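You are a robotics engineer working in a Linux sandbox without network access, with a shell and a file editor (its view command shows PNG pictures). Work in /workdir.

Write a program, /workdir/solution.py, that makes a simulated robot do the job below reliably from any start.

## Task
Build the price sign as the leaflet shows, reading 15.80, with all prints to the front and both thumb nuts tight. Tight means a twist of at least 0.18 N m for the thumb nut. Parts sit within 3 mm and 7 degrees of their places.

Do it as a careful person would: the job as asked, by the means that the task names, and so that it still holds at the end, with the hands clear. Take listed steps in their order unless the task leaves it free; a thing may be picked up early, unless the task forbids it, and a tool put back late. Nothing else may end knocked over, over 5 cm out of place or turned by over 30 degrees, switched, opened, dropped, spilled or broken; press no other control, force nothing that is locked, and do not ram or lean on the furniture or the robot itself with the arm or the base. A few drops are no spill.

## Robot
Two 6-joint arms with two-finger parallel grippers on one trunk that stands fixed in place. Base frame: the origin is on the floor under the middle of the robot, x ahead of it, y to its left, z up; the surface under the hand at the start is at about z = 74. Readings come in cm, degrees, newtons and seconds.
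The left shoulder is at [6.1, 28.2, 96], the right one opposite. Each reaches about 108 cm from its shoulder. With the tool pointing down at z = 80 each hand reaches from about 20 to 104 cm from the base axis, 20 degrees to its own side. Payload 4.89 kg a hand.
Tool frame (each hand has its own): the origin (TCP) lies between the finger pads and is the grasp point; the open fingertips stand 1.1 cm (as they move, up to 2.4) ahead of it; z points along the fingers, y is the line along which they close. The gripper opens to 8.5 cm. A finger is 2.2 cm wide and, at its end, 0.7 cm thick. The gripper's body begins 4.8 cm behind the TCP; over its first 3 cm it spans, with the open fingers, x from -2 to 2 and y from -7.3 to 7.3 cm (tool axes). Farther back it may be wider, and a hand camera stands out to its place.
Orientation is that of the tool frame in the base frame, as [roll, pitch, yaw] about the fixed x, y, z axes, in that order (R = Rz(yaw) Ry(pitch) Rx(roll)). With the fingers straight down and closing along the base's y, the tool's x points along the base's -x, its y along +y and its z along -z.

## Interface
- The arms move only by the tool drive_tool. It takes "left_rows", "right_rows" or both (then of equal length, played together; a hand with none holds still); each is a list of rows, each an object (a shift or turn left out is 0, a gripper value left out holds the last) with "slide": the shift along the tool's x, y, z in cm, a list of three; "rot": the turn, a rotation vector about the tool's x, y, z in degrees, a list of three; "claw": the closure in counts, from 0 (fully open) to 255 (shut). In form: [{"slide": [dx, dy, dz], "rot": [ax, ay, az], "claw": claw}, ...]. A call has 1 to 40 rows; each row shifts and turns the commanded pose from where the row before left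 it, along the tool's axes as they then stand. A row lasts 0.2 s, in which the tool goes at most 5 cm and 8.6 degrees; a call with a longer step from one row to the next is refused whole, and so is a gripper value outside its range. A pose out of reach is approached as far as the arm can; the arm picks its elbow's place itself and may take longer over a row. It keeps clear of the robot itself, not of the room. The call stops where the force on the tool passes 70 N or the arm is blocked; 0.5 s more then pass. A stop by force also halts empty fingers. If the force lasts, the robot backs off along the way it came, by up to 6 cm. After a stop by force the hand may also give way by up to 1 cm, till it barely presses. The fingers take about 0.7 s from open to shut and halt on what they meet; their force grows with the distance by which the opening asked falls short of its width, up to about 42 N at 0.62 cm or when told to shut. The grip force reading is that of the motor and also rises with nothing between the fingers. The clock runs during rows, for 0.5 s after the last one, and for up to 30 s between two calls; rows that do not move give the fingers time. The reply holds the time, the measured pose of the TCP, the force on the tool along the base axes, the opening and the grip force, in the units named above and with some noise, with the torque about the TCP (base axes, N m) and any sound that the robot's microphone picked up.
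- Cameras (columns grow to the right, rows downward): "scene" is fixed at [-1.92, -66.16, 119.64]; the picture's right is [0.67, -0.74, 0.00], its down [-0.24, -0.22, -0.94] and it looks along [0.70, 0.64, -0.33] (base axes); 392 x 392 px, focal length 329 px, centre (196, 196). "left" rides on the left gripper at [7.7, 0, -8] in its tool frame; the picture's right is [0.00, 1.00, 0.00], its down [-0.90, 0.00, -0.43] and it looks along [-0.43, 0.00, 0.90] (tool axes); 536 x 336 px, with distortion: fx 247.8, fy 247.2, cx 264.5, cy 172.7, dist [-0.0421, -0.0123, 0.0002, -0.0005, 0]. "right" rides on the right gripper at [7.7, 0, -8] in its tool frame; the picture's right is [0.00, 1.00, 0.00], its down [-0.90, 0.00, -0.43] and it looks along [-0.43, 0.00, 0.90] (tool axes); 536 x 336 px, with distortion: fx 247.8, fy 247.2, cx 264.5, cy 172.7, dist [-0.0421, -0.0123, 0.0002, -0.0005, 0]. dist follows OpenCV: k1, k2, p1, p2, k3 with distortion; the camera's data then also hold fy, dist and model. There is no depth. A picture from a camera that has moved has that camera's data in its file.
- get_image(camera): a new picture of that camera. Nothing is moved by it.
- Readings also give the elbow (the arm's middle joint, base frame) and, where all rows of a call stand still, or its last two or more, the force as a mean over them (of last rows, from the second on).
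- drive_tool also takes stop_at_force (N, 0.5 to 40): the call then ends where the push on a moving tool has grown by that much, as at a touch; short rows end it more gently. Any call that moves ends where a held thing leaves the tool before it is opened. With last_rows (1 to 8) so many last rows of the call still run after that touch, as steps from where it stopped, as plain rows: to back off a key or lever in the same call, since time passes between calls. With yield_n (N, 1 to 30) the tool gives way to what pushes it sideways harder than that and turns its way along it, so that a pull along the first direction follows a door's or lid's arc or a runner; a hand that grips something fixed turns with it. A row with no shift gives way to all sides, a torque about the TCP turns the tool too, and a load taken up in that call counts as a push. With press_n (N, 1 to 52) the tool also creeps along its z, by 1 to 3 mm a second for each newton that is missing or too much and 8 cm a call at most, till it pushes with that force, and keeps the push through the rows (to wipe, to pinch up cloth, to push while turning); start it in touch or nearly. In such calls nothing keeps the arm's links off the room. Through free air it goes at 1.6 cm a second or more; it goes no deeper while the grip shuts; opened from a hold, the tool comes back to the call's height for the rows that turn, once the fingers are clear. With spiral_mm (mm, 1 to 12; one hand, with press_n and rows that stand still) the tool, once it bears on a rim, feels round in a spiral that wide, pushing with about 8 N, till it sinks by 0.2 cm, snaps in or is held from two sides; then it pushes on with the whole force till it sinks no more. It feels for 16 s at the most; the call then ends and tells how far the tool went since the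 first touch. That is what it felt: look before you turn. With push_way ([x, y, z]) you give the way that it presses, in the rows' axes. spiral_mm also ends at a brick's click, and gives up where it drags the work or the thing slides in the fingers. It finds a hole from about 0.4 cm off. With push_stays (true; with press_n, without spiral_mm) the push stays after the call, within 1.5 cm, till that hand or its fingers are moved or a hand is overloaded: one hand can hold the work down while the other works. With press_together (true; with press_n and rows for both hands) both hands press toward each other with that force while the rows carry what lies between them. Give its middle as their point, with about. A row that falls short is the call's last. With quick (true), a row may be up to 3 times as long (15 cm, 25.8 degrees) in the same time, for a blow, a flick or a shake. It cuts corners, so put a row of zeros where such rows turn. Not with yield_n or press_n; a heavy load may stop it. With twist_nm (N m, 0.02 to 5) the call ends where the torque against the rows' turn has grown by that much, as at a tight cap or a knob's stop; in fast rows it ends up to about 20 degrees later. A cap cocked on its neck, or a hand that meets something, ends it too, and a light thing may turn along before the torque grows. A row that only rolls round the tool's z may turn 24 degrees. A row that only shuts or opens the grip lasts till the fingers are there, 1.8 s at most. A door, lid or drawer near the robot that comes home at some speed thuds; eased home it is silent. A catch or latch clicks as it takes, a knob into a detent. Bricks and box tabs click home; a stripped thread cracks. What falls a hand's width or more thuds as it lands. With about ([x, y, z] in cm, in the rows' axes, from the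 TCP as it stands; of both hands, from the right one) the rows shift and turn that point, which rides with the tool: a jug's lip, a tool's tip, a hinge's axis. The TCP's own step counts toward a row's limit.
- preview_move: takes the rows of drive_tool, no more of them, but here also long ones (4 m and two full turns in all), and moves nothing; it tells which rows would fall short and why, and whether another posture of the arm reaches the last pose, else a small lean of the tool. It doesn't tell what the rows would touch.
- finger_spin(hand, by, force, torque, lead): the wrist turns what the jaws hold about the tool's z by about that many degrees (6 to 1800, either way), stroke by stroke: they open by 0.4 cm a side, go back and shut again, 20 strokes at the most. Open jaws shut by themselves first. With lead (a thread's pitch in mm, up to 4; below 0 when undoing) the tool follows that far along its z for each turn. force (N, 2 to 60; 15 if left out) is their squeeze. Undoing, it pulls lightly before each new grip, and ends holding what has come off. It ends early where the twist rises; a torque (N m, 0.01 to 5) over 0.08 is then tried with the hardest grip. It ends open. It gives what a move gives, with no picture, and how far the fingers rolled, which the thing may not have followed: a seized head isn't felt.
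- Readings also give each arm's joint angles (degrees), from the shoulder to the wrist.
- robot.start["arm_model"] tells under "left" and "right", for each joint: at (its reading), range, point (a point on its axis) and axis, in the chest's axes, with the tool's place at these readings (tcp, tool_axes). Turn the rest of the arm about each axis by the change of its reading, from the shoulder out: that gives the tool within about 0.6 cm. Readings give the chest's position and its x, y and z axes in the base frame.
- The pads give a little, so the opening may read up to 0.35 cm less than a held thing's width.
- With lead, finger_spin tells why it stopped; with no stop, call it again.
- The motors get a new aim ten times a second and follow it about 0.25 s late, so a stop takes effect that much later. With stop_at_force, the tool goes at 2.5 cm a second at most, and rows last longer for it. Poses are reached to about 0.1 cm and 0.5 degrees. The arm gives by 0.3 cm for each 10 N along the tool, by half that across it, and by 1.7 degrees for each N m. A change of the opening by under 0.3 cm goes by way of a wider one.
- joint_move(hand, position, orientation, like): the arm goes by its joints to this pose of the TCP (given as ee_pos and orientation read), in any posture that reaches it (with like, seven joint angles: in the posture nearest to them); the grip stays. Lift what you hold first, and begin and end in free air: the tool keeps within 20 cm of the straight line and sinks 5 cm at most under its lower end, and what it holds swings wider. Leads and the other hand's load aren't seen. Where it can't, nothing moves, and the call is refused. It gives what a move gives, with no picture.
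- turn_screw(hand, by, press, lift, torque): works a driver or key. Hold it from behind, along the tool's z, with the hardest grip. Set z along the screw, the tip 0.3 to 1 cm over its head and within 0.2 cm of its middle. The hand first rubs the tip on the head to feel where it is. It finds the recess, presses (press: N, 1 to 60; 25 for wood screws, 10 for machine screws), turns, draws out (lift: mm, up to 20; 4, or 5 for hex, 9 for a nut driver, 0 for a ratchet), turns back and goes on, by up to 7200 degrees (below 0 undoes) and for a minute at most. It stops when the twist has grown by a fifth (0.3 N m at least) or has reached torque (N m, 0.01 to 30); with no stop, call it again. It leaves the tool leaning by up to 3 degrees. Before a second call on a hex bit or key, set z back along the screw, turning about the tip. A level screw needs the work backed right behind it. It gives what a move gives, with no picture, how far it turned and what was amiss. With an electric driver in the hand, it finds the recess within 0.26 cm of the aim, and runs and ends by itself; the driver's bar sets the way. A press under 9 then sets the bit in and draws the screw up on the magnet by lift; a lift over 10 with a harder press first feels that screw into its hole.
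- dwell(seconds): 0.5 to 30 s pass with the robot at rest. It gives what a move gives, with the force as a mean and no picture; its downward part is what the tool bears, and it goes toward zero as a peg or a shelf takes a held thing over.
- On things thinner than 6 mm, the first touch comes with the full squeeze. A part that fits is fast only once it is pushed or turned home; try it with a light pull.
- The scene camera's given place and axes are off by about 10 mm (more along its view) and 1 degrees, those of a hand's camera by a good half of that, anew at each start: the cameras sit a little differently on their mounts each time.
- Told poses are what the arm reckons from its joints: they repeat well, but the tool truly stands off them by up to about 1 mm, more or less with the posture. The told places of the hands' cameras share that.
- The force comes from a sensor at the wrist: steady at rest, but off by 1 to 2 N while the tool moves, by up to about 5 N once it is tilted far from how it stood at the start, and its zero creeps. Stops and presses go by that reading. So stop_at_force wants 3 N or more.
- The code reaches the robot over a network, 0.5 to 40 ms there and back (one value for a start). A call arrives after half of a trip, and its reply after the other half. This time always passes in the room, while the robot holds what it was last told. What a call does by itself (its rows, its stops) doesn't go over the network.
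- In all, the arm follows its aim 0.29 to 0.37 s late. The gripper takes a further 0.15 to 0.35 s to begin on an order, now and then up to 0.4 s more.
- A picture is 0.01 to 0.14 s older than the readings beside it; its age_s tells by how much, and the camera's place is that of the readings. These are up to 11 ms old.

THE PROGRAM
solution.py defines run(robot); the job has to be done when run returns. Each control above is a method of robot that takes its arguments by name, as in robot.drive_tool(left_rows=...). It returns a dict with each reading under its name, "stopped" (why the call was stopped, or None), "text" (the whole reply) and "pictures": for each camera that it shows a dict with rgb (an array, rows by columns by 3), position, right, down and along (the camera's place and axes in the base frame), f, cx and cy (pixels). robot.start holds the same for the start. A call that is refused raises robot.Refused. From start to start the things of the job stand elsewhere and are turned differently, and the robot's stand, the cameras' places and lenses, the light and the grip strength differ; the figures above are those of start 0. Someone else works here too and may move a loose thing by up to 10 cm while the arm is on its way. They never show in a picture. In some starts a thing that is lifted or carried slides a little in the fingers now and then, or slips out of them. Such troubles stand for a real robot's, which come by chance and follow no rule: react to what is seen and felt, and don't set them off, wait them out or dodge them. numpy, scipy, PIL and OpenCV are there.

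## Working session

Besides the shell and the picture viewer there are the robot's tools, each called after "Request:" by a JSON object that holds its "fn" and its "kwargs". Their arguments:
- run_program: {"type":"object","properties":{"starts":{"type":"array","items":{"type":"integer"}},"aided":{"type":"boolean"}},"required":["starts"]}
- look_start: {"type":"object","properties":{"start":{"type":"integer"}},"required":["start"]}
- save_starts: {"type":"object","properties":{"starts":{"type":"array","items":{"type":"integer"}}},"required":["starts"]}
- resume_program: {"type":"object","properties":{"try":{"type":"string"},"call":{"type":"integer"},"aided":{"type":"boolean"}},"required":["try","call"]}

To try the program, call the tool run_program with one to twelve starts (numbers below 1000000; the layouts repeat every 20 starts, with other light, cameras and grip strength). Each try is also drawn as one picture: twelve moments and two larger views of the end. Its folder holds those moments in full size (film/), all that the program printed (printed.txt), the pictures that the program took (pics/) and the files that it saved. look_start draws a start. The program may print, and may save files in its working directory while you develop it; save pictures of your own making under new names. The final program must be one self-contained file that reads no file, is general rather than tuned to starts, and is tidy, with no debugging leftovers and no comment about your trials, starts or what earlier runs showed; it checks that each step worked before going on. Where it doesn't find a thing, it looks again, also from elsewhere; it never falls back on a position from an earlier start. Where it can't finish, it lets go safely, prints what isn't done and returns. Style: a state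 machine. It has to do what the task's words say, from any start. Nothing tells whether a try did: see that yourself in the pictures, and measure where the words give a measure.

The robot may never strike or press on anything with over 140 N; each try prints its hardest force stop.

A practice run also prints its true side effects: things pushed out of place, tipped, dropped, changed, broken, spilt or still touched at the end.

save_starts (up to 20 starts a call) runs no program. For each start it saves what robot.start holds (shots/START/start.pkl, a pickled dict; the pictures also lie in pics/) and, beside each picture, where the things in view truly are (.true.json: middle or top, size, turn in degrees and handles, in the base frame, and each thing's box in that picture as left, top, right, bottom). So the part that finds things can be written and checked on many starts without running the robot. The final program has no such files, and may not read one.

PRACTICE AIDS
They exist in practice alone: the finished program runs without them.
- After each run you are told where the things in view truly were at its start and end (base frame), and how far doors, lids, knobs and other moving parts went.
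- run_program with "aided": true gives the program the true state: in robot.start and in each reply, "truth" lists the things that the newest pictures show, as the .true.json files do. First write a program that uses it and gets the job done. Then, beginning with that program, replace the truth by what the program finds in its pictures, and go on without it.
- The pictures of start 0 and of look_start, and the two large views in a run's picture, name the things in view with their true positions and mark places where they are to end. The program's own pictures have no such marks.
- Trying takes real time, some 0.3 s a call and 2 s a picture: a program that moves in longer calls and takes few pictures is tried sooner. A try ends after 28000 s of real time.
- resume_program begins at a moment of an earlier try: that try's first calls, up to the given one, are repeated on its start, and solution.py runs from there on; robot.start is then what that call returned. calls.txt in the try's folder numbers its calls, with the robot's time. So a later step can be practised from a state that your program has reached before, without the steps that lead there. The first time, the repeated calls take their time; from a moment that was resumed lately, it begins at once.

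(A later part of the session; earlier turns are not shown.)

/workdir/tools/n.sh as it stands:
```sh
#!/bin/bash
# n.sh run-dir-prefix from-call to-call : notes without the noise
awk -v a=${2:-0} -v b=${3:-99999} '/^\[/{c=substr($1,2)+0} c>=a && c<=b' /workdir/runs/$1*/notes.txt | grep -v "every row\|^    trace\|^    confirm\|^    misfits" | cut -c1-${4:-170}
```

Request:
{"fn": "run_program", "kwargs": {"starts": [140,141,142,143,144,145,146,147,148,149,150,151], "aided": true}}

```text
start 140: the program ran to its end; ended at 1166 s after 533 calls; force stops 0; side effects: none; picture: runs/028_start140/film.png
truly, at the start (base frame, cm): sign base middle [70.8, -1.8, 76.2], turned -88.0 degrees; number one tile middle [55.7, 26.4, 78.3], turned -75.0 degrees; number five tile middle [73.9, 18.9, 78.3], turned -91.0 degrees; decimal point tile middle [57.5, 20.0, 78.3], turned -75.0 degrees; number eight tile middle [74.4, 38.6, 78.3], turned -91.0 degrees; number zero tile middle [54.0, 32.8, 78.3], turned -75.0 degrees; unit tile middle [74.3, 32.0, 78.3], turned -91.0 degrees; grooved post middle [65.4, -35.3, 84.0], turned -103.0 degrees; grooved post middle [63.9, -42.2, 84.0], turned 77.0 degrees; middle bar middle [54.1, -4.4, 74.7], turned 111.0 degrees; name board middle [84.3, -31.1, 78.4], turned -87.0 degrees; top rail middle [80.1, 5.6, 75.3], turned -88.0 degrees; offer star middle [86.4, 24.2, 79.2], turned -97.0 degrees; thumb nut middle [54.8, -20.9, 74.8], turned -142.0 degrees; thumb nut middle [76.8, -21.3, 74.8], turned -175.0 degrees; number six tile middle [52.2, 39.1, 78.3], turned -75.0 degrees
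truly, at the end (base frame, cm): sign base middle [70.8, -1.8, 76.2], turned -88.0 degrees; number one tile middle [70.3, 8.1, 79.1], turned -87.0 degrees; number five tile middle [70.5, 4.0, 79.1], turned -89.0 degrees; decimal point tile middle [70.7, 0.8, 79.1], turned -88.0 degrees; number eight tile middle [70.8, -2.4, 79.1], turned -88.0 degrees; number zero tile middle [70.9, -6.5, 79.1], turned -88.0 degrees; unit tile middle [71.2, -11.0, 79.1], turned -88.0 degrees; grooved post middle [70.2, 11.5, 84.8], turned -89.0 degrees; grooved post middle [71.3, -15.0, 84.8], turned 91.0 degrees; middle bar middle [70.8, -1.8, 83.5], turned 93.0 degrees; name board middle [70.8, -1.7, 87.8], turned -88.0 degrees; top rail middle [70.8, -1.7, 92.9], turned -88.0 degrees; offer star middle [70.8, -1.8, 97.2], turned -88.0 degrees; thumb nut middle [71.3, -15.0, 93.6], turned -71.0 degrees; thumb nut middle [70.2, 11.5, 93.6], turned 102.0 degrees; number six tile middle [52.2, 39.1, 78.3], turned -75.0 degrees
grasp: the left arm was stopped: stopped in row 5 (left hand): the force on the tool changed by as much as was asked; the commanded pose now lies on the row's line, as far along as the tool got
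find: the rail is not where it was
The sign is built, and both nuts are tight.
step 14 calls 533 pictures 123 real 940 own 46 clock 1166.1

start 141: the program ran to its end; ended at 1105 s after 533 calls; force stops 0; side effects: none; picture: runs/028_start141/film.png
truly, at the start (base frame, cm): sign base middle [64.1, -3.5, 76.2], turned -92.0 degrees; number one tile middle [45.8, 21.0, 78.3], turned -106.0 degrees; number five tile middle [64.2, 25.4, 78.3], turned -106.0 degrees; decimal point tile middle [44.0, 14.6, 78.3], turned -106.0 degrees; number eight tile middle [69.5, 44.5, 78.3], turned -106.0 degrees; number zero tile middle [47.6, 27.3, 78.3], turned -106.0 degrees; unit tile middle [67.8, 38.1, 78.3], turned -106.0 degrees; grooved post middle [54.9, -35.1, 84.0], turned -79.0 degrees; grooved post middle [56.3, -42.0, 84.0], turned 101.0 degrees; middle bar middle [49.5, -3.8, 74.7], turned 104.0 degrees; name board middle [69.7, -34.5, 78.4], turned -99.0 degrees; top rail middle [77.2, 6.2, 75.3], turned 111.0 degrees; offer star middle [80.4, 32.4, 79.2], turned -60.0 degrees; thumb nut middle [50.8, -21.9, 74.8], turned -37.0 degrees; thumb nut middle [60.8, -26.9, 74.8], turned -116.0 degrees; number three tile middle [66.0, 31.8, 78.3], turned -106.0 degrees
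truly, at the end (base frame, cm): sign base middle [64.1, -3.5, 76.2], turned -92.0 degrees; number one tile middle [64.4, 6.3, 79.1], turned -92.0 degrees; number five tile middle [64.3, 2.2, 79.1], turned -92.0 degrees; decimal point tile middle [64.2, -1.0, 79.1], turned -92.0 degrees; number eight tile middle [64.1, -4.2, 79.1], turned -92.0 degrees; number zero tile middle [63.9, -8.3, 79.1], turned -92.0 degrees; unit tile middle [63.8, -12.8, 79.1], turned -92.0 degrees; grooved post middle [64.7, 9.8, 84.8], turned -94.0 degrees; grooved post middle [63.6, -16.8, 84.8], turned 85.0 degrees; middle bar middle [64.2, -3.6, 83.5], turned 88.0 degrees; name board middle [64.1, -3.5, 87.8], turned -92.0 degrees; top rail middle [64.2, -3.4, 92.9], turned 88.0 degrees; offer star middle [64.2, -3.5, 97.2], turned -92.0 degrees; thumb nut middle [64.7, 9.8, 93.6], turned 13.0 degrees; thumb nut middle [63.6, -16.8, 93.6], turned -67.0 degrees; number six tile middle [49.4, 33.7, 78.3], turned -106.0 degrees
carry: the base is not where it was
EVENT 418 approach nut above: nut  err -7.43 -1.88 0.00 yaw 0.0 tilt 0 [74.0, 75.6] open 5.0
approach: the nut is not where it was
EVENT 481 carry nut carried: nut held err 0.08 0.02 0.40 yaw 0.0 tilt 0 [98.1, 99.7] open 2.41
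The sign is built, and both nuts are tight.
step 14 calls 533 pictures 125 real 922 own 36 clock 1104.6

start 142: the program ran to its end; ended at 1579 s after 746 calls; force stops 0; side effects: none; picture: runs/028_start142/film.png
truly, at the start (base frame, cm): sign base middle [59.4, -0.4, 76.2], turned -97.0 degrees; number one tile middle [57.2, 32.7, 78.3], turned -90.0 degrees; number five tile middle [64.9, 22.3, 78.3], turned -90.0 degrees; decimal point tile middle [57.2, 26.1, 78.3], turned -90.0 degrees; number eight tile middle [64.8, 42.1, 78.3], turned -90.0 degrees; number zero tile middle [57.3, 39.3, 78.3], turned -90.0 degrees; unit tile middle [64.9, 35.5, 78.3], turned -90.0 degrees; grooved post middle [57.4, -31.5, 84.0], turned -98.0 degrees; grooved post middle [56.5, -38.5, 84.0], turned 82.0 degrees; middle bar middle [47.1, -15.3, 74.7], turned -101.0 degrees; name board middle [80.7, -29.1, 78.4], turned -100.0 degrees; top rail middle [71.1, 0.4, 75.3], turned -94.0 degrees; offer star middle [83.0, 18.0, 79.2], turned -95.0 degrees; thumb nut middle [61.6, -22.4, 74.8], turned 124.0 degrees; thumb nut middle [78.9, -12.1, 74.8], turned 10.0 degrees; number three tile middle [64.9, 28.9, 78.3], turned -90.0 degrees
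truly, at the end (base frame, cm): sign base middle [59.4, -0.4, 76.2], turned -97.0 degrees; number one tile middle [60.6, 9.5, 79.1], turned -97.0 degrees; number five tile middle [60.1, 5.3, 79.1], turned -97.0 degrees; decimal point tile middle [59.6, 2.1, 79.1], turned -97.0 degrees; number eight tile middle [59.3, -0.9, 79.1], turned -97.0 degrees; number zero tile middle [58.7, -5.1, 79.1], turned -97.0 degrees; unit tile middle [58.3, -9.5, 79.1], turned -97.0 degrees; grooved post middle [61.0, 12.8, 84.8], turned -99.0 degrees; grooved post middle [57.8, -13.5, 84.8], turned 82.0 degrees; middle bar middle [59.4, -0.4, 83.5], turned 83.0 degrees; name board middle [59.4, -0.4, 87.8], turned -97.0 degrees; top rail middle [59.4, -0.4, 92.9], turned -96.0 degrees; offer star middle [59.4, -0.3, 97.2], turned -96.0 degrees; thumb nut middle [57.8, -13.5, 93.6], turned 148.0 degrees; thumb nut middle [61.0, 12.8, 93.6], turned 55.0 degrees; number six tile middle [57.3, 45.9, 78.3], turned -90.0 degrees
insert: the 0 does not go in
verify: the post does not sit right
EVENT 473 insert bar inserted: post  err -0.42 -0.04 0.00 yaw -0.3 tilt 2 [75.6, 94.1] open 1.82
EVENT 473 insert bar inserted: bar held err 0.03 0.06 0.20 yaw 0.5 tilt 4 [82.5, 85.6] open 1.82
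EVENT 480 verify bar verify: post  err -0.43 0.06 0.00 yaw -0.3 tilt 2 [75.6, 94.1] open 3.2
verify: the bar does not sit right
EVENT 495 grasp bar lifted: bar held err -0.36 0.00 -0.13 yaw -0.4 tilt 1 [95.3, 97.0] open 1.82
EVENT 505 insert bar inserted: post  err -0.35 -0.06 0.00 yaw -0.3 tilt 1 [75.6, 94.0] open 1.82
EVENT 512 verify bar verify: post  err -0.46 0.03 0.00 yaw -0.3 tilt 2 [75.6, 94.1] open 3.2
verify: the bar does not sit right
EVENT 538 insert bar inserted: bar held err -0.08 0.02 0.14 yaw -0.4 tilt 4 [82.5, 85.6] open 1.82
verify: the bar does not sit right
EVENT 658 carry nut carried: nut held err -0.08 -0.05 0.08 yaw 0.0 tilt 2 [97.6, 99.3] open 2.57
The sign is built, and both nuts are tight.
step 14 calls 746 pictures 158 real 1214 own 50 clock 1578.9

start 143: the program ran to its end; ended at 1366 s after 656 calls; force stops 0; side effects: none; picture: runs/028_start143/film.png
truly, at the start (base frame, cm): sign base middle [59.7, 0.3, 76.2], turned -91.0 degrees; number one tile middle [45.1, 28.6, 78.3], turned -91.0 degrees; number five tile middle [63.3, 24.3, 78.3], turned -85.0 degrees; decimal point tile middle [45.0, 22.0, 78.3], turned -91.0 degrees; number eight tile middle [61.7, 44.0, 78.3], turned -85.0 degrees; number zero tile middle [45.3, 35.2, 78.3], turned -91.0 degrees; unit tile middle [62.3, 37.5, 78.3], turned -85.0 degrees; grooved post middle [51.5, -34.4, 84.0], turned -102.0 degrees; grooved post middle [50.1, -41.3, 84.0], turned 78.0 degrees; middle bar middle [42.0, -15.7, 74.7], turned 43.0 degrees; name board middle [76.2, -34.2, 78.4], turned -101.0 degrees; top rail middle [76.4, 2.2, 75.3], turned 70.0 degrees; offer star middle [86.8, 24.9, 79.2], turned -105.0 degrees; thumb nut middle [58.8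, -24.6, 74.8], turned -100.0 degrees; thumb nut middle [65.0, -22.8, 74.8], turned -45.0 degrees; number six tile middle [45.5, 41.8, 78.3], turned -91.0 degrees
truly, at the end (base frame, cm): sign base middle [59.7, 0.3, 76.2], turned -91.0 degrees; number one tile middle [59.9, 10.2, 79.1], turned -91.0 degrees; number five tile middle [59.8, 6.1, 79.1], turned -92.0 degrees; decimal point tile middle [59.7, 2.9, 79.1], turned -91.0 degrees; number eight tile middle [59.6, -0.3, 79.1], turned -91.0 degrees; number zero tile middle [59.6, -4.4, 79.1], turned -91.0 degrees; unit tile middle [59.5, -8.9, 79.1], turned -91.0 degrees; grooved post middle [60.0, 13.6, 84.8], turned -94.0 degrees; grooved post middle [59.4, -12.9, 84.8], turned 87.0 degrees; middle bar middle [59.7, 0.3, 83.5], turned 89.0 degrees; name board middle [59.7, 0.4, 87.8], turned -91.0 degrees; top rail middle [59.7, 0.4, 92.9], turned 89.0 degrees; offer star middle [59.9, 0.4, 97.2], turned -91.0 degrees; thumb nut middle [59.4, -12.9, 93.6], turned -29.0 degrees; thumb nut middle [60.0, 13.6, 93.6], turned 9.0 degrees; number six tile middle [45.5, 41.8, 78.3], turned -91.0 degrees
EVENT 332 insert bar inserted: post  err -0.38 -0.01 0.00 yaw 0.1 tilt 2 [75.6, 94.1] open 1.8
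EVENT 332 insert bar inserted: bar held err 0.05 -0.03 0.11 yaw 0.2 tilt 4 [82.5, 85.5] open 1.8
verify: the bar does not sit right
EVENT 370 insert bar inserted: bar held err 0.19 0.01 0.08 yaw 0.2 tilt 3 [82.5, 85.5] open 1.8
EVENT 377 verify bar verify: post  err -0.35 -0.04 0.00 yaw 0.1 tilt 2 [75.6, 94.1] open 3.2
verify: the bar does not sit right
EVENT 406 insert bar inserted: bar held err 0.10 -0.06 0.10 yaw 0.2 tilt 4 [82.5, 85.7] open 1.8
verify: the bar does not sit right
EVENT 429 grasp bar lifted: bar held err 0.33 -0.08 -0.12 yaw 0.3 tilt 1 [95.3, 96.9] open 1.8
verify: the bar does not sit right
The sign is built, and both nuts are tight.
step 14 calls 656 pictures 146 real 1063 own 38 clock 1366.0

start 144: the program ran to its end; ended at 1562 s after 754 calls; force stops 0; side effects: none; picture: runs/028_start144/film.png
truly, at the start (base frame, cm): sign base middle [46.3, -9.8, 76.2], turned 110.0 degrees; number one tile middle [65.4, 31.9, 78.3], turned -71.0 degrees; number five tile middle [80.2, 23.6, 78.3], turned -75.0 degrees; decimal point tile middle [67.5, 25.6, 78.3], turned -71.0 degrees; number eight tile middle [75.2, 42.8, 78.3], turned -75.0 degrees; number zero tile middle [63.3, 38.2, 78.3], turned -71.0 degrees; unit tile middle [77.0, 36.4, 78.3], turned -75.0 degrees; grooved post middle [70.6, -34.3, 84.0], turned -117.0 degrees; grooved post middle [67.4, -40.5, 84.0], turned 63.0 degrees; middle bar middle [61.7, 12.3, 74.7], turned 167.0 degrees; name board middle [90.1, -29.9, 78.4], turned -83.0 degrees; top rail middle [79.2, 2.5, 75.3], turned -167.0 degrees; offer star middle [88.4, 26.9, 79.2], turned -76.0 degrees; thumb nut middle [69.9, -7.8, 74.8], turned -25.0 degrees; thumb nut middle [71.3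, -14.4, 74.8], turned -53.0 degrees; number six tile middle [61.1, 44.4, 78.3], turned -71.0 degrees
truly, at the end (base frame, cm): sign base middle [46.3, -9.8, 76.2], turned 110.0 degrees; number one tile middle [49.7, -19.1, 79.1], turned 110.0 degrees; number five tile middle [48.4, -15.3, 79.1], turned 110.0 degrees; decimal point tile middle [47.3, -12.3, 79.1], turned 110.0 degrees; number eight tile middle [46.1, -9.2, 79.1], turned 110.0 degrees; number zero tile middle [44.8, -5.4, 79.1], turned 110.0 degrees; unit tile middle [43.2, -1.2, 79.1], turned 110.0 degrees; grooved post middle [50.9, -22.3, 84.8], turned 108.0 degrees; grooved post middle [41.8, 2.7, 84.8], turned -72.0 degrees; middle bar middle [46.4, -9.9, 83.5], turned 110.0 degrees; name board middle [46.3, -9.8, 87.8], turned 110.0 degrees; top rail middle [46.3, -9.8, 92.9], turned 111.0 degrees; offer star middle [46.5, -9.8, 97.2], turned 110.0 degrees; thumb nut middle [41.8, 2.7, 93.6], turned 50.0 degrees; thumb nut middle [50.9, -22.3, 93.6], turned -84.0 degrees
EVENT 81 grasp 1 lifted: 1 held err -1.45 0.02 0.01 yaw 0.7 tilt 0 [77.8, 84.8] open 0.8
insert: the 1 does not go in
put_back: the part slipped out of the fingers
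TRACED 170 1 at [65.3 32.2 78.4] tilt 0 True err [-0.06  0.01 -0.05] tilt 0
HEARD 183 carry 1 ['heard: thud']
carry: the part slipped out of the fingers
TRACED 201 1 at [59.8  4.8 74.4] tilt 90 True err [-0.    0.04 -0.  ] tilt 90
TRACED 237 1 at [50.  30.1 77.5] tilt 0 True err [-0.    0.01  0.02] tilt 0
EVENT 278 carry 5 carried: 5 held err -0.01 -0.10 -0.30 yaw 0.0 tilt 2 [85.9, 93.1] open 0.88
approach: the board rack is not where it was
EVENT 524 grasp board lifted: board held err 0.03 0.02 -1.72 yaw 0.1 tilt 1 [76.1, 83.3] open 0.4
HEARD 593 carry nut ['heard: thud']
carry: the part slipped out of the fingers
TRACED 611 nut at [ 94.5 -20.1  75.3] tilt 90 True err [-0.05  0.05 -0.06] tilt 90
TRACED 642 nut at [76.5  5.2 74.8] tilt 0 True err [-0.02  0.07  0.  ] tilt 0
EVENT 657 grasp nut lifted: nut held err 0.04 -0.03 -0.02 yaw 0.0 tilt 2 [76.9, 78.6] open 2.6
The sign is built, and both nuts are tight.
step 14 calls 754 pictures 161 real 1142 own 53 clock 1561.9

start 145: the program ran to its end; ended at 1584 s after 785 calls; force stops 0; side effects: none; picture: runs/028_start145/film.png
truly, at the start (base frame, cm): sign base middle [67.5, -1.2, 76.2], turned -83.0 degrees; number one tile middle [51.9, 30.0, 78.3], turned -59.0 degrees; number five tile middle [66.7, 21.9, 78.3], turned -98.0 degrees; decimal point tile middle [55.3, 24.3, 78.3], turned -59.0 degrees; number eight tile middle [69.3, 41.6, 78.3], turned -98.0 degrees; number zero tile middle [48.6, 35.7, 78.3], turned -59.0 degrees; unit tile middle [68.5, 35.0, 78.3], turned -98.0 degrees; grooved post middle [67.2, -37.9, 84.0], turned -114.0 degrees; grooved post middle [64.3, -44.3, 84.0], turned 66.0 degrees; middle bar middle [44.8, 0.2, 74.7], turned -165.0 degrees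; name board middle [82.2, -33.9, 78.4], turned -97.0 degrees; top rail middle [79.0, -1.0, 75.3], turned 82.0 degrees; offer star middle [80.4, 27.5, 79.2], turned -124.0 degrees; thumb nut middle [54.7, -16.7, 74.8], turned -156.0 degrees; thumb nut middle [61.2, -24.7, 74.8], turned -103.0 degrees; number three tile middle [67.6, 28.5, 78.3], turned -98.0 degrees
truly, at the end (base frame, cm): sign base middle [67.5, -1.2, 76.2], turned -83.0 degrees; number one tile middle [66.3, 8.7, 79.1], turned -84.0 degrees; number five tile middle [66.8, 4.5, 79.1], turned -83.0 degrees; decimal point tile middle [67.1, 1.4, 79.1], turned -83.0 degrees; number eight tile middle [67.6, -1.7, 79.1], turned -83.0 degrees; number zero tile middle [68.1, -5.9, 79.1], turned -83.0 degrees; unit tile middle [68.6, -10.4, 79.1], turned -83.0 degrees; grooved post middle [65.9, 12.0, 84.8], turned -85.0 degrees; grooved post middle [69.1, -14.4, 84.8], turned 95.0 degrees; middle bar middle [67.6, -1.2, 83.5], turned -83.0 degrees; name board middle [67.5, -1.2, 87.8], turned -83.0 degrees; top rail middle [67.5, -1.2, 92.9], turned 97.0 degrees; offer star middle [67.6, -1.1, 97.2], turned -83.0 degrees; thumb nut middle [65.9, 12.0, 93.6], turned -97.0 degrees; thumb nut middle [69.1, -14.3, 93.6], turned -45.0 degrees; number six tile middle [45.7, 41.7, 78.3], turned -60.0 degrees
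EVENT 109 grasp 5 lifted: 5 held err -0.12 -0.05 -0.38 yaw -0.5 tilt 7 [77.4, 84.7] open 0.87
EVENT 121 insert 5 inserted: 5 held err -0.21 -0.09 0.20 yaw -0.6 tilt 7 [75.6, 82.9] open 0.87
EVENT 141 insert 5 inserted: 5 held err -0.16 -0.07 0.20 yaw -0.8 tilt 7 [75.6, 82.9] open 0.87
insert: the 5 does not go in
EVENT 250 carry 8 carried: 8 held err -0.04 -0.11 -0.34 yaw 0.2 tilt 1 [85.9, 93.0] open 0.87
grasp: the part slipped out of the fingers
TRACED 292 0 at [48.6 35.6 78.4] tilt 2 True err [-0.07  0.06 -0.08] tilt 0
approach: the 0 is not where it was
TRACED 316 0 at [48.6 35.7 78.3] tilt 1 True err [-0.13  0.01 -0.02] tilt 0
approach: the 0 is not where it was
TRACED 340 0 at [48.6 35.7 78.3] tilt 0 True err [-0.1   0.01 -0.03] tilt 0
approach: the 0 is not where it was
TRACED 364 0 at [48.6 35.7 78.4] tilt 0 True err [-0.12 -0.01 -0.06] tilt 0
approach: the 0 is not where it was
TRACED 394 0 at [48.8 36.1 78.3] tilt 6 True err [-0.29 -0.37 -0.01] tilt 0
TRACED 424 0 at [41.2 17.7 77.5] tilt 0 True err [-0.09  0.01  0.02] tilt 0
EVENT 438 carry 0 carried: 0 held err -0.10 -0.09 -0.33 yaw 0.0 tilt 0 [86.1, 93.2] open 0.87
carry: the part slipped out of the fingers
TRACED 484 unit at [68.5 35.  78.3] tilt 1 True err [-0.04 -0.06  0.  ] tilt 0
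EVENT 654 insert rail inserted: rail held err -0.22 -0.01 0.05 yaw -0.2 tilt 5 [91.6, 96.7] open 2.39
The sign is built, and both nuts are tight.
step 14 calls 785 pictures 174 real 1212 own 78 clock 1583.8

start 146: the program ran to its end; ended at 1154 s after 545 calls; force stops 0; side effects: none; picture: runs/028_start146/film.png
truly, at the start (base frame, cm): sign base middle [63.0, 4.1, 76.2], turned -82.0 degrees; number one tile middle [44.9, 34.4, 78.3], turned -115.0 degrees; number five tile middle [59.7, 29.5, 78.3], turned -106.0 degrees; decimal point tile middle [42.1, 28.5, 78.3], turned -115.0 degrees; number eight tile middle [65.2, 48.5, 78.3], turned -106.0 degrees; number zero tile middle [47.7, 40.4, 78.3], turned -115.0 degrees; unit tile middle [63.4, 42.2, 78.3], turned -106.0 degrees; grooved post middle [39.2, -19.5, 84.0], turned -84.0 degrees; grooved post middle [39.9, -26.5, 84.0], turned 96.0 degrees; middle bar middle [43.8, 3.9, 74.7], turned 138.0 degrees; name board middle [73.2, -31.0, 78.4], turned -105.0 degrees; top rail middle [76.1, 12.4, 75.3], turned -83.0 degrees; offer star middle [76.7, 36.5, 79.2], turned -57.0 degrees; thumb nut middle [55.8, -22.5, 74.8], turned 48.0 degrees; thumb nut middle [56.5, -16.7, 74.8], turned -71.0 degrees; number six tile middle [50.5, 46.4, 78.3], turned -115.0 degrees
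truly, at the end (base frame, cm): sign base middle [63.0, 4.1, 76.2], turned -82.0 degrees; number one tile middle [61.6, 13.9, 79.1], turned -82.0 degrees; number five tile middle [62.1, 9.8, 79.1], turned -82.0 degrees; decimal point tile middle [62.5, 6.7, 79.1], turned -81.0 degrees; number eight tile middle [63.1, 3.5, 79.1], turned -82.0 degrees; number zero tile middle [63.7, -0.6, 79.1], turned -82.0 degrees; unit tile middle [64.3, -5.0, 79.1], turned -82.0 degrees; grooved post middle [61.1, 17.2, 84.8], turned -84.0 degrees; grooved post middle [64.9, -9.0, 84.8], turned 97.0 degrees; middle bar middle [63.0, 4.1, 83.5], turned 98.0 degrees; name board middle [63.0, 4.1, 87.8], turned -82.0 degrees; top rail middle [63.0, 4.1, 92.9], turned -82.0 degrees; offer star middle [63.0, 4.1, 97.2], turned -81.0 degrees; thumb nut middle [64.9, -9.0, 93.6], turned 121.0 degrees; thumb nut middle [61.1, 17.2, 93.6], turned -44.0 degrees; number six tile middle [50.5, 46.4, 78.3], turned -115.0 degrees
verify: the post does not sit right
The sign is built, and both nuts are tight.
step 14 calls 545 pictures 125 real 927 own 34 clock 1154.4

start 147: the program ran to its end; ended at 1112 s after 517 calls; force stops 0; side effects: none; picture: runs/028_start147/film.png
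truly, at the start (base frame, cm): sign base middle [61.3, 7.3, 76.2], turned -90.0 degrees; number one tile middle [41.6, 30.1, 78.3], turned -91.0 degrees; number five tile middle [65.4, 31.3, 78.3], turned -87.0 degrees; decimal point tile middle [41.5, 23.5, 78.3], turned -91.0 degrees; number eight tile middle [64.4, 51.1, 78.3], turned -87.0 degrees; number zero tile middle [41.7, 36.7, 78.3], turned -91.0 degrees; unit tile middle [64.8, 44.5, 78.3], turned -87.0 degrees; grooved post middle [44.6, -26.3, 84.0], turned -67.0 degrees; grooved post middle [47.3, -32.8, 84.0], turned 113.0 degrees; middle bar middle [43.6, 5.8, 74.7], turned -63.0 degrees; name board middle [77.9, -26.0, 78.4], turned -91.0 degrees; top rail middle [76.8, 16.2, 75.3], turned -68.0 degrees; offer star middle [80.5, 39.8, 79.2], turned -89.0 degrees; thumb nut middle [71.5, -3.4, 74.8], turned 21.0 degrees; thumb nut middle [79.3, -8.3, 74.8], turned 30.0 degrees; number three tile middle [65.1, 37.9, 78.3], turned -87.0 degrees
truly, at the end (base frame, cm): sign base middle [61.3, 7.3, 76.2], turned -90.0 degrees; number one tile middle [61.2, 17.1, 79.1], turned -90.0 degrees; number five tile middle [61.2, 13.0, 79.1], turned -90.0 degrees; decimal point tile middle [61.3, 9.8, 79.1], turned -90.0 degrees; number eight tile middle [61.3, 6.6, 79.1], turned -90.0 degrees; number zero tile middle [61.3, 2.5, 79.1], turned -90.0 degrees; unit tile middle [61.3, -1.9, 79.1], turned -90.0 degrees; grooved post middle [61.2, 20.5, 84.8], turned -91.0 degrees; grooved post middle [61.3, -6.0, 84.8], turned 88.0 degrees; middle bar middle [61.3, 7.2, 83.5], turned -90.0 degrees; name board middle [61.3, 7.3, 87.8], turned -89.0 degrees; top rail middle [61.4, 7.3, 92.9], turned -90.0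 degrees; offer star middle [61.3, 7.3, 97.2], turned -89.0 degrees; thumb nut middle [61.2, 20.5, 93.6], turned 71.0 degrees; thumb nut middle [61.3, -6.0, 93.6], turned 87.0 degrees; number six tile middle [41.8, 43.3, 78.3], turned -91.0 degrees
The sign is built, and both nuts are tight.
step 14 calls 517 pictures 118 real 922 own 52 clock 1112.0

start 148: the program ran to its end; ended at 1085 s after 516 calls; force stops 0; side effects: none; picture: runs/028_start148/film.png
truly, at the start (base frame, cm): sign base middle [65.4, -0.1, 76.2], turned -92.0 degrees; number one tile middle [53.4, 28.2, 78.3], turned -99.0 degrees; number five tile middle [68.4, 23.6, 78.3], turned -89.0 degrees; decimal point tile middle [52.3, 21.7, 78.3], turned -99.0 degrees; number eight tile middle [67.9, 43.4, 78.3], turned -89.0 degrees; number zero tile middle [54.5, 34.7, 78.3], turned -99.0 degrees; unit tile middle [68.1, 36.8, 78.3], turned -89.0 degrees; grooved post middle [58.4, -30.0, 84.0], turned -102.0 degrees; grooved post middle [57.0, -36.9, 84.0], turned 78.0 degrees; middle bar middle [44.8, -1.4, 74.7], turned 27.0 degrees; name board middle [69.7, -33.6, 78.4], turned -77.0 degrees; top rail middle [77.6, -2.3, 75.3], turned 86.0 degrees; offer star middle [83.0, 29.4, 79.2], turned -55.0 degrees; thumb nut middle [53.5, -21.7, 74.8], turned -22.0 degrees; thumb nut middle [60.7, -20.9, 74.8], turned 38.0 degrees; number six tile middle [55.6, 41.2, 78.3], turned -99.0 degrees
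truly, at the end (base frame, cm): sign base middle [65.4, -0.1, 76.2], turned -92.0 degrees; number one tile middle [65.7, 9.8, 79.1], turned -92.0 degrees; number five tile middle [65.6, 5.7, 79.1], turned -92.0 degrees; decimal point tile middle [65.5, 2.5, 79.1], turned -91.0 degrees; number eight tile middle [65.4, -0.6, 79.1], turned -91.0 degrees; number zero tile middle [65.3, -4.8, 79.1], turned -92.0 degrees; unit tile middle [65.1, -9.3, 79.1], turned -92.0 degrees; grooved post middle [65.9, 13.2, 84.8], turned -94.0 degrees; grooved post middle [65.0, -13.4, 84.8], turned 86.0 degrees; middle bar middle [65.4, -0.1, 83.5], turned 88.0 degrees; name board middle [65.4, 0.0, 87.8], turned -92.0 degrees; top rail middle [65.4, 0.0, 92.9], turned 88.0 degrees; offer star middle [65.5, 0.0, 97.2], turned -92.0 degrees; thumb nut middle [65.0, -13.4, 93.6], turned 24.0 degrees; thumb nut middle [65.9, 13.2, 93.6], turned 41.0 degrees; number six tile middle [55.6, 41.2, 78.3], turned -100.0 degrees
EVENT 332 insert bar inserted: bar held err 0.06 -0.01 -0.42 yaw -0.2 tilt 0 [82.8, 84.2] open 1.81
The sign is built, and both nuts are tight.
step 14 calls 516 pictures 118 real 923 own 46 clock 1084.9

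start 149: the program ran to its end; ended at 1273 s after 613 calls; force stops 0; side effects: none; picture: runs/028_start149/film.png
truly, at the start (base frame, cm): sign base middle [62.6, -4.3, 76.2], turned -87.0 degrees; number one tile middle [52.5, 28.3, 78.3], turned -117.0 degrees; number five tile middle [66.4, 17.1, 78.3], turned -93.0 degrees; decimal point tile middle [49.5, 22.5, 78.3], turned -117.0 degrees; number eight tile middle [67.3, 36.8, 78.3], turned -93.0 degrees; number zero tile middle [55.5, 34.2, 78.3], turned -117.0 degrees; unit tile middle [67.1, 30.2, 78.3], turned -93.0 degrees; grooved post middle [69.9, -36.6, 84.0], turned -90.0 degrees; grooved post middle [69.9, -43.6, 84.0], turned 90.0 degrees; middle bar middle [42.5, -1.2, 74.7], turned 106.0 degrees; name board middle [80.4, -31.5, 78.4], turned -93.0 degrees; top rail middle [78.8, -1.5, 75.3], turned -77.0 degrees; offer star middle [79.2, 20.6, 79.2], turned -70.0 degrees; thumb nut middle [43.2, -23.8, 74.8], turned -24.0 degrees; thumb nut middle [70.0, -27.0, 74.8], turned -17.0 degrees; number six tile middle [58.5, 40.1, 78.3], turned -117.0 degrees
truly, at the end (base frame, cm): sign base middle [62.6, -4.3, 76.2], turned -87.0 degrees; number one tile middle [62.0, 5.6, 79.1], turned -87.0 degrees; number five tile middle [62.2, 1.5, 79.1], turned -87.0 degrees; decimal point tile middle [62.4, -1.7, 79.1], turned -87.0 degrees; number eight tile middle [62.6, -5.0, 79.1], turned -87.0 degrees; number zero tile middle [62.8, -9.1, 79.1], turned -87.0 degrees; unit tile middle [63.0, -13.5, 79.1], turned -87.0 degrees; grooved post middle [61.9, 8.9, 84.8], turned -89.0 degrees; grooved post middle [63.3, -17.6, 84.8], turned 91.0 degrees; middle bar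 middle [62.6, -4.3, 83.5], turned 93.0 degrees; name board middle [62.6, -4.3, 87.8], turned -87.0 degrees; top rail middle [62.6, -4.3, 92.9], turned -87.0 degrees; offer star middle [62.6, -4.3, 97.2], turned -87.0 degrees; thumb nut middle [63.3, -17.6, 93.6], turned 27.0 degrees; thumb nut middle [61.9, 8.9, 93.6], turned 26.0 degrees; number six tile middle [58.5, 40.1, 78.3], turned -117.0 degrees
EVENT 79 grasp 1 lifted: 1 held err -0.04 0.03 -0.38 yaw 0.1 tilt 0 [77.4, 84.4] open 0.89
verify: the post does not sit right
verify: the post does not sit right
EVENT 357 grasp post lifted: post held err -0.10 -0.01 -2.60 yaw 0.2 tilt 0 [77.3, 95.8] open 2.0
EVENT 500 carry nut carried: nut held err -0.03 -0.03 0.37 yaw 0.0 tilt 0 [98.1, 99.7] open 2.4
The sign is built, and both nuts are tight.
step 14 calls 613 pictures 134 real 1019 own 39 clock 1273.4

start 150: the program ran to its end; ended at 1114 s after 522 calls; force stops 0; side effects: none; picture: runs/028_start150/film.png
truly, at the start (base frame, cm): sign base middle [64.0, -1.5, 76.2], turned -90.0 degrees; number one tile middle [45.7, 28.7, 78.3], turned -62.0 degrees; number five tile middle [61.7, 21.6, 78.3], turned -92.0 degrees; decimal point tile middle [48.8, 22.9, 78.3], turned -62.0 degrees; number eight tile middle [62.3, 41.4, 78.3], turned -92.0 degrees; number zero tile middle [42.6, 34.5, 78.3], turned -62.0 degrees; unit tile middle [62.2, 34.8, 78.3], turned -92.0 degrees; grooved post middle [51.1, -40.0, 84.0], turned -51.0 degrees; grooved post middle [55.5, -45.5, 84.0], turned 129.0 degrees; middle bar middle [49.1, 2.5, 74.7], turned 77.0 degrees; name board middle [75.3, -32.9, 78.4], turned -109.0 degrees; top rail middle [77.2, 4.0, 75.3], turned -102.0 degrees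; offer star middle [81.1, 29.6, 79.2], turned -102.0 degrees; thumb nut middle [51.0, -30.8, 74.8], turned 173.0 degrees; thumb nut middle [55.7, -22.7, 74.8], turned 12.0 degrees; number six tile middle [39.5, 40.4, 78.3], turned -62.0 degrees
truly, at the end (base frame, cm): sign base middle [64.0, -1.5, 76.2], turned -90.0 degrees; number one tile middle [64.0, 8.4, 79.1], turned -90.0 degrees; number five tile middle [64.0, 4.3, 79.1], turned -90.0 degrees; decimal point tile middle [63.9, 1.1, 79.1], turned -90.0 degrees; number eight tile middle [64.0, -2.1, 79.1], turned -90.0 degrees; number zero tile middle [63.9, -6.2, 79.1], turned -90.0 degrees; unit tile middle [64.0, -10.7, 79.1], turned -90.0 degrees; grooved post middle [64.0, 11.8, 84.8], turned -92.0 degrees; grooved post middle [64.0, -14.8, 84.8], turned 88.0 degrees; middle bar middle [64.0, -1.5, 83.5], turned 90.0 degrees; name board middle [64.0, -1.5, 87.8], turned -90.0 degrees; top rail middle [64.0, -1.6, 92.9], turned -90.0 degrees; offer star middle [64.0, -1.5, 97.2], turned -90.0 degrees; thumb nut middle [64.0, -14.8, 93.6], turned -142.0 degrees; thumb nut middle [64.0, 11.8, 93.6], turned 58.0 degrees; number six tile middle [39.5, 40.4, 78.3], turned -62.0 degrees
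The sign is built, and both nuts are tight.
step 14 calls 522 pictures 118 real 924 own 48 clock 1114.1

start 151: the program ran to its end; ended at 1129 s after 510 calls; force stops 0; side effects: none; picture: runs/028_start151/film.png
truly, at the start (base frame, cm): sign base middle [71.0, -3.0, 76.2], turned -88.0 degrees; number one tile middle [57.8, 28.3, 78.3], turned -80.0 degrees; number five tile middle [68.4, 23.4, 78.3], turned -84.0 degrees; decimal point tile middle [58.9, 21.8, 78.3], turned -80.0 degrees; number eight tile middle [66.2, 43.1, 78.3], turned -84.0 degrees; number zero tile middle [56.7, 34.8, 78.3], turned -80.0 degrees; unit tile middle [67.0, 36.5, 78.3], turned -84.0 degrees; grooved post middle [60.2, -36.4, 84.0], turned -67.0 degrees; grooved post middle [62.9, -42.8, 84.0], turned 113.0 degrees; middle bar middle [46.1, -1.1, 74.7], turned 36.0 degrees; name board middle [75.1, -36.3, 78.4], turned -78.0 degrees; top rail middle [80.0, 0.3, 75.3], turned -91.0 degrees; offer star middle [86.9, 20.7, 79.2], turned -78.0 degrees; thumb nut middle [60.1, -14.5, 74.8], turned -113.0 degrees; thumb nut middle [61.4, -27.1, 74.8], turned 170.0 degrees; number three tile middle [67.7, 30.0, 78.3], turned -84.0 degrees
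truly, at the end (base frame, cm): sign base middle [71.0, -3.0, 76.2], turned -88.0 degrees; number one tile middle [70.7, 6.8, 79.1], turned -88.0 degrees; number five tile middle [70.8, 2.7, 79.1], turned -89.0 degrees; decimal point tile middle [70.8, -0.5, 79.1], turned -88.0 degrees; number eight tile middle [70.9, -3.6, 79.1], turned -88.0 degrees; number zero tile middle [71.1, -7.8, 79.1], turned -88.0 degrees; unit tile middle [71.2, -12.3, 79.1], turned -88.0 degrees; grooved post middle [70.6, 10.2, 84.8], turned -91.0 degrees; grooved post middle [71.3, -16.3, 84.8], turned 89.0 degrees; middle bar middle [71.0, -3.0, 83.5], turned 92.0 degrees; name board middle [71.0, -3.0, 87.8], turned -88.0 degrees; top rail middle [71.0, -2.9, 92.9], turned -88.0 degrees; offer star middle [71.1, -2.9, 97.2], turned -88.0 degrees; thumb nut middle [70.6, 10.2, 93.6], turned -57.0 degrees; thumb nut middle [71.3, -16.3, 93.6], turned -140.0 degrees; number six tile middle [55.5, 41.3, 78.3], turned -80.0 degrees
EVENT 414 grasp nut lifted: nut held err -0.06 -0.01 0.10 yaw 0.0 tilt 2 [77.0, 78.7] open 2.45
The sign is built, and both nuts are tight.
step 14 calls 510 pictures 118 real 938 own 45 clock 1129.3
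```

```bash
cd /workdir && tools/n.sh 028_start143 270 470 150
```

```text
[273] 392s verify post
    groove [ 0.86 -0.02 -0.02  0.02]
    verify 0.76 [-0.04 -0.01 -0.   -0.04  0.18 -0.25] [] err 0.00 -0.04 0.00 yaw 0.2 tilt 0
[277] 396s choose 
[277] 396s find post
    found right 0.64 err 0.02 -0.09 0.00 yaw -0.0 tilt 0
[280] 400s approach post
    above ('right', 0, 0, 180) 5.62 0.66 0.71 err 0.05 -0.01 -0.01 yaw 0.0 tilt 0
    own 0.75 [-0.01 -0.01  0.   -0.02  0.02  0.02]
    groove [ 1.19 -0.02 -0.02  0.  ]
[284] 405s grasp post
    gripped 2.0 33.9 [ 1.1 -0.3 -0.2]
[290] 414s carry post
    base 1.0 err -0.04 0.00 0.00 yaw -0.0 tilt 0
[293] 418s insert post
    stopped stopped in row 12 (r [ 0.5 -0.1 -0.4] [0.02 0.03 0.01] [ 0.   -0.06  0.02 -0.   -0.1   0.19]
[300] 439s verify post
    groove [0.06 0.06 0.01 0.01]
    verify 0.88 [ 0.02  0.    0.08  0.   -0.11  0.09] [] err 0.04 0.07 0.00 yaw -0.0 tilt 0
[304] 443s choose 
[304] 443s find bar
    found right 0.87 err 0.03 -0.01 0.00 yaw -0.1 tilt 0
[307] 446s approach bar
    above ('right', 180, 0, 0) 1.31 0.87 0.7 err 0.06 -0.03 0.02 yaw 0.1 tilt 0
[311] 451s grasp bar
    gripped 1.8 33.8 [ 1.4  0.5 -0.5]
[318] 460s carry bar
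    base 1.0 err -0.08 -0.04 0.00 yaw 0.1 tilt 0
[322] 464s insert bar
    stopped None [ 0.6 -2.1  4. ] [0.55 0.1  0.04] [ 0.06  0.09  0.39 -0.    0.9  -0.06]
    EVENT 332 insert bar inserted: post  err -0.38 -0.01 0.00 yaw 0.1 tilt 2 [75.6, 94.1] open 1.8
    EVENT 332 insert bar inserted: bar held err 0.05 -0.03 0.11 yaw 0.2 tilt 4 [82.5, 85.5] open 1.8
[335] 503s verify bar
    verify 0.93 [ 0.14  0.04 -0.08  1.74 -0.47 -0.01] [-0.35  0.42] err 0.22 -0.04 -0.10 yaw 0.1 tilt 1
    VERIFY FAILED
    SETBACK verify the bar does not sit right
[339] 507s withdraw bar
[341] 512s choose bar
[343] 516s find bar
    found left 0.49 err 0.28 -0.01 -0.10 yaw -0.0 tilt 1
[346] 520s approach bar
    above ('left', 0, 0, 0) 1.42 0.49 0.87 err 0.20 0.06 -0.13 yaw 0.1 tilt 1
[350] 525s grasp bar
    gripped 1.8 33.3 [-0.2 -0.3  1. ]
[358] 539s carry bar
    base 1.0 err 0.05 0.07 0.00 yaw 0.1 tilt 0
[362] 542s insert bar
    stopped None [-0.3 -3.8  4.5] [0.45 0.02 0.05] [ 0.05  0.06  0.42  0.3   0.8  -0.06]
    EVENT 370 insert bar inserted: bar held err 0.19 0.01 0.08 yaw 0.2 tilt 3 [82.5, 85.5] open 1.8
[373] 580s verify bar
    EVENT 377 verify bar verify: post  err -0.35 -0.04 0.00 yaw 0.1 tilt 2 [75.6, 94.1] open 3.2
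    verify 0.93 [ 0.11 -0.01 -0.01 -0.26 -0.33  0.  ] [-0.27  0.43] err 0.35 0.07 -0.10 yaw 0.1 tilt 1
    VERIFY FAILED
    SETBACK verify the bar does not sit right
[377] 584s withdraw bar
[379] 589s choose bar
[379] 589s find bar
    found left 0.5 err 0.19 0.02 -0.10 yaw 0.1 tilt 1
[382] 591s approach bar
    above ('left', 0, 0, 180) 1.42 0.52 0.87 err 0.17 0.06 -0.12 yaw 0.1 tilt 1
[386] 595s grasp bar
    gripped 1.8 33.8 [0.1 0.  0.7]
[393] 609s carry bar
    base 1.0 err 0.08 0.03 0.00 yaw 0.1 tilt 0
[397] 617s insert bar
    stopped None [-0.3  1.8  5.6] [-0.44  0.04 -0.04] [ 0.02 -0.06  0.5  -0.    0.6  -0.06]
    EVENT 406 insert bar inserted: bar held err 0.10 -0.06 0.10 yaw 0.2 tilt 4 [82.5, 85.7] open 1.8
[409] 655s verify bar
    verify 0.96 [ 0.15  0.01 -0.02  0.46 -0.52  0.04] [-0.61  0.59] err 0.22 -0.12 -0.10 yaw 0.1 tilt 1
    VERIFY FAILED
    SETBACK verify the bar does not sit right
[413] 658s withdraw bar
[415] 664s choose bar
[415] 664s find bar
    found left 0.51 err 0.26 -0.07 -0.10 yaw 0.2 tilt 1
[418] 665s approach bar
    above ('left', 180, 0, 180) 1.42 0.51 0.91 err 0.36 -0.12 -0.14 yaw 0.2 tilt 1
[422] 670s grasp bar
    gripped 1.8 33.7 [-0.1  0.   1. ]
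    EVENT 429 grasp bar lifted: bar held err 0.33 -0.08 -0.12 yaw 0.3 tilt 1 [95.3, 96.9] open 1.8
[429] 684s carry bar
    base 1.0 err 0.05 0.04 0.00 yaw 0.1 tilt 0
[433] 687s insert bar
    stopped None [ 0.2 -0.1  6.5] [-0.45  0.01 -0.02] [-0.08 -0.    0.5  -0.3   1.2  -0.31]
[445] 725s verify bar
    verify 0.95 [ 0.16 -0.01 -0.02 -0.56 -0.57  0.02] [-0.51  0.27] err 0.25 -0.03 -0.10 yaw 0.1 tilt 1
    VERIFY FAILED
    SETBACK verify the bar does not sit right
[449] 729s withdraw bar
[451] 734s choose bar
[451] 734s find bar
    found left 0.55 err 0.08 -0.01 -0.10 yaw 0.1 tilt 1
[454] 736s approach bar
    above ('left', 180, 0, 0) 1.42 0.55 0.8 err 0.14 -0.02 -0.12 yaw 0.1 tilt 1
[458] 740s grasp bar
    gripped 1.8 33.7 [ 0.  -0.1  0.7]
[466] 755s carry bar
    base 1.0 err 0.11 0.04 0.00 yaw 0.2 tilt 0
[470] 763s insert bar
    stopped None [ 0.  -1.2  4.7] [0.53 0.   0.  ] [-0.01 -0.04  0.39 -0.1   1.1   0.1 ]
```

```bash
cd /workdir && grep -h -B3 "VERIFY FAILED" runs/028_*/notes.txt | grep -v "^--" | cut -c1-170 | grep -v "^\[" | head -60; grep -h "groove" runs/028*/notes.txt | awk '{print}' | head -80 | tr -s ' ' | paste - - - - 
```

```text
    groove [ 1.12 -0.02 -0.22 -0.02]
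    verify 0.58 [-0.03  0.03 -0.36  0.08  0.14 -0.38] [] err 0.05 0.03 0.00 yaw -0.4 tilt 0
    VERIFY FAILED
    EVENT 480 verify bar verify: post  err -0.43 0.06 0.00 yaw -0.3 tilt 2 [75.6, 94.1] open 3.2
    verify 0.95 [-0.25  0.02 -0.05  1.11  0.69  0.09] [-0.56  0.59] err -0.17 0.01 -0.10 yaw -0.3 tilt 1
    VERIFY FAILED
    EVENT 512 verify bar verify: post  err -0.46 0.03 0.00 yaw -0.3 tilt 2 [75.6, 94.1] open 3.2
    verify 0.93 [-0.15 -0.01 -0.09 -0.63  0.88  0.12] [-0.29  0.55] err -0.46 -0.02 -0.10 yaw -0.3 tilt 1
    VERIFY FAILED
    EVENT 538 insert bar inserted: bar held err -0.08 0.02 0.14 yaw -0.4 tilt 4 [82.5, 85.6] open 1.82
    verify 0.94 [ 0.    0.02 -0.05  1.07  0.44  0.01] [-0.55  0.28] err -0.26 0.09 -0.10 yaw -0.3 tilt 1
    VERIFY FAILED
    EVENT 332 insert bar inserted: bar held err 0.05 -0.03 0.11 yaw 0.2 tilt 4 [82.5, 85.5] open 1.8
    verify 0.93 [ 0.14  0.04 -0.08  1.74 -0.47 -0.01] [-0.35  0.42] err 0.22 -0.04 -0.10 yaw 0.1 tilt 1
    VERIFY FAILED
    EVENT 377 verify bar verify: post  err -0.35 -0.04 0.00 yaw 0.1 tilt 2 [75.6, 94.1] open 3.2
    verify 0.93 [ 0.11 -0.01 -0.01 -0.26 -0.33  0.  ] [-0.27  0.43] err 0.35 0.07 -0.10 yaw 0.1 tilt 1
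    VERIFY FAILED
    EVENT 406 insert bar inserted: bar held err 0.10 -0.06 0.10 yaw 0.2 tilt 4 [82.5, 85.7] open 1.8
    verify 0.96 [ 0.15  0.01 -0.02  0.46 -0.52  0.04] [-0.61  0.59] err 0.22 -0.12 -0.10 yaw 0.1 tilt 1
    VERIFY FAILED
    stopped None [ 0.2 -0.1  6.5] [-0.45  0.01 -0.02] [-0.08 -0.    0.5  -0.3   1.2  -0.31]
    verify 0.95 [ 0.16 -0.01 -0.02 -0.56 -0.57  0.02] [-0.51  0.27] err 0.25 -0.03 -0.10 yaw 0.1 tilt 1
    VERIFY FAILED
    groove [ 0.15 -0.02 -0.03  0.1 ]
    verify 0.54 [-0.08 -0.04 -0.37 -0.13  0.46 -0.18] [] err -0.10 0.01 0.00 yaw -0.4 tilt 0
    VERIFY FAILED
    groove [ 1.59 -0.   -0.03  0.03]
    verify 0.63 [-0.04  0.03 -0.26  0.17  0.11  0.26] [] err 0.09 0.01 0.00 yaw -0.2 tilt 0
    VERIFY FAILED
    groove [ 1.73 -0.1  -0.19 -0.01]
    verify 0.51 [-0.17 -0.    0.9  -0.01  1.89 -0.68] [] err -0.01 -0.13 0.00 yaw -1.0 tilt 0
    VERIFY FAILED
 groove [ 1.22 -0.01 0.01 -0.1 ]	 groove [ 1.6 -0.02 -0.01 0.04]	 groove [ 1.31 -0.05 -0.04 0.07]	 groove [ 0.11 -0.03 -0.01 0.03]
 groove [ 1.46 0. -0.03 -0.11]	 groove [ 1.35 -0.01 -0.13 0.01]	 groove [ 1.64 -0.08 -0.1 -0. ]	 groove [ 1.76 -0.07 -0.13 0. ]
 groove [ 1.26 -0.02 0. -0.15]	 groove [ 1.12 -0.02 -0.22 -0.02]	 groove [ 1.13 -0.01 0.01 -0.08]	 groove [ 0.18 0. -0.06 -0.03]
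 groove [ 1.15 -0.06 -0.05 0.06]	 groove [ 0.3 -0.03 -0.04 0.08]	 groove [ 0.83 -0. -0. -0.12]	 groove [ 0.86 -0.02 -0.02 0.02]
 groove [ 1.19 -0.02 -0.02 0. ]	 groove [0.06 0.06 0.01 0.01]	 groove [ 1.2 -0.03 -0.01 -0.09]	 groove [ 1.89 -0.07 -0.11 0.03]
 groove [ 1.68 -0.03 -0.08 -0.01]	 groove [ 1.04 0. -0.02 -0.11]	 groove [ 1.1 -0.04 0.01 -0.11]	 groove [ 1.44 -0.02 -0.04 0.02]
 groove [ 1.21 -0.04 -0.06 0.07]	 groove [ 0.06 0.04 -0.03 0.08]	 groove [ 1.17 -0. -0.04 -0.13]	 groove [ 1.44 0. -0.04 0.02]
 groove [ 1.13 -0.04 -0.03 0.12]	 groove [ 0.15 -0.02 -0.03 0.1 ]	 groove [ 2.47 -0.07 -0.07 0.01]	 groove [ 1.6 -0.05 -0.12 0. ]
 groove [ 1.68 -0.01 -0.04 -0.18]	 groove [ 1.39 -0.06 -0.18 -0.01]	 groove [ 1.71 -0.11 -0.02 -0. ]	 groove [ 2.29 -0.09 -0.07 -0.02]
 groove [ 1.32 -0.01 -0.01 -0.1 ]	 groove [ 1.21 -0.04 -0.01 0.03]	 groove [ 1.27 -0.02 -0.02 0.02]	 groove [ 0.18 -0.02 -0.05 0.06]
 groove [ 1.47 0.01 -0.02 -0.15]	 groove [ 1.59 -0. -0.03 0.03]	 groove [ 0.93 0. 0.05 -0.08]	 groove [ 0.32 0.01 -0.01 -0.05]
 groove [ 1.83 -0.05 -0.08 0.02]	 groove [ 1.73 -0.1 -0.19 -0.01]	 groove [ 1.58 -0.04 -0.02 0.14]	 groove [ 0.32 -0.03 -0.03 0.2 ]
 groove [ 0.95 0.05 -0.02 -0.07]	 groove [ 0.11 0.04 -0.03 -0.06]	 groove [ 1.42 -0.1 -0.01 -0. ]	 groove [ 1.86 -0.04 -0.04 0.01]
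 groove [ 0.94 0.05 0.01 -0.1 ]	 groove [ 0.04 0.03 0.01 -0. ]	 groove [ 1.49 -0.09 -0.03 0.01]	 groove [ 2.4 -0.06 -0.03 0. ]
```

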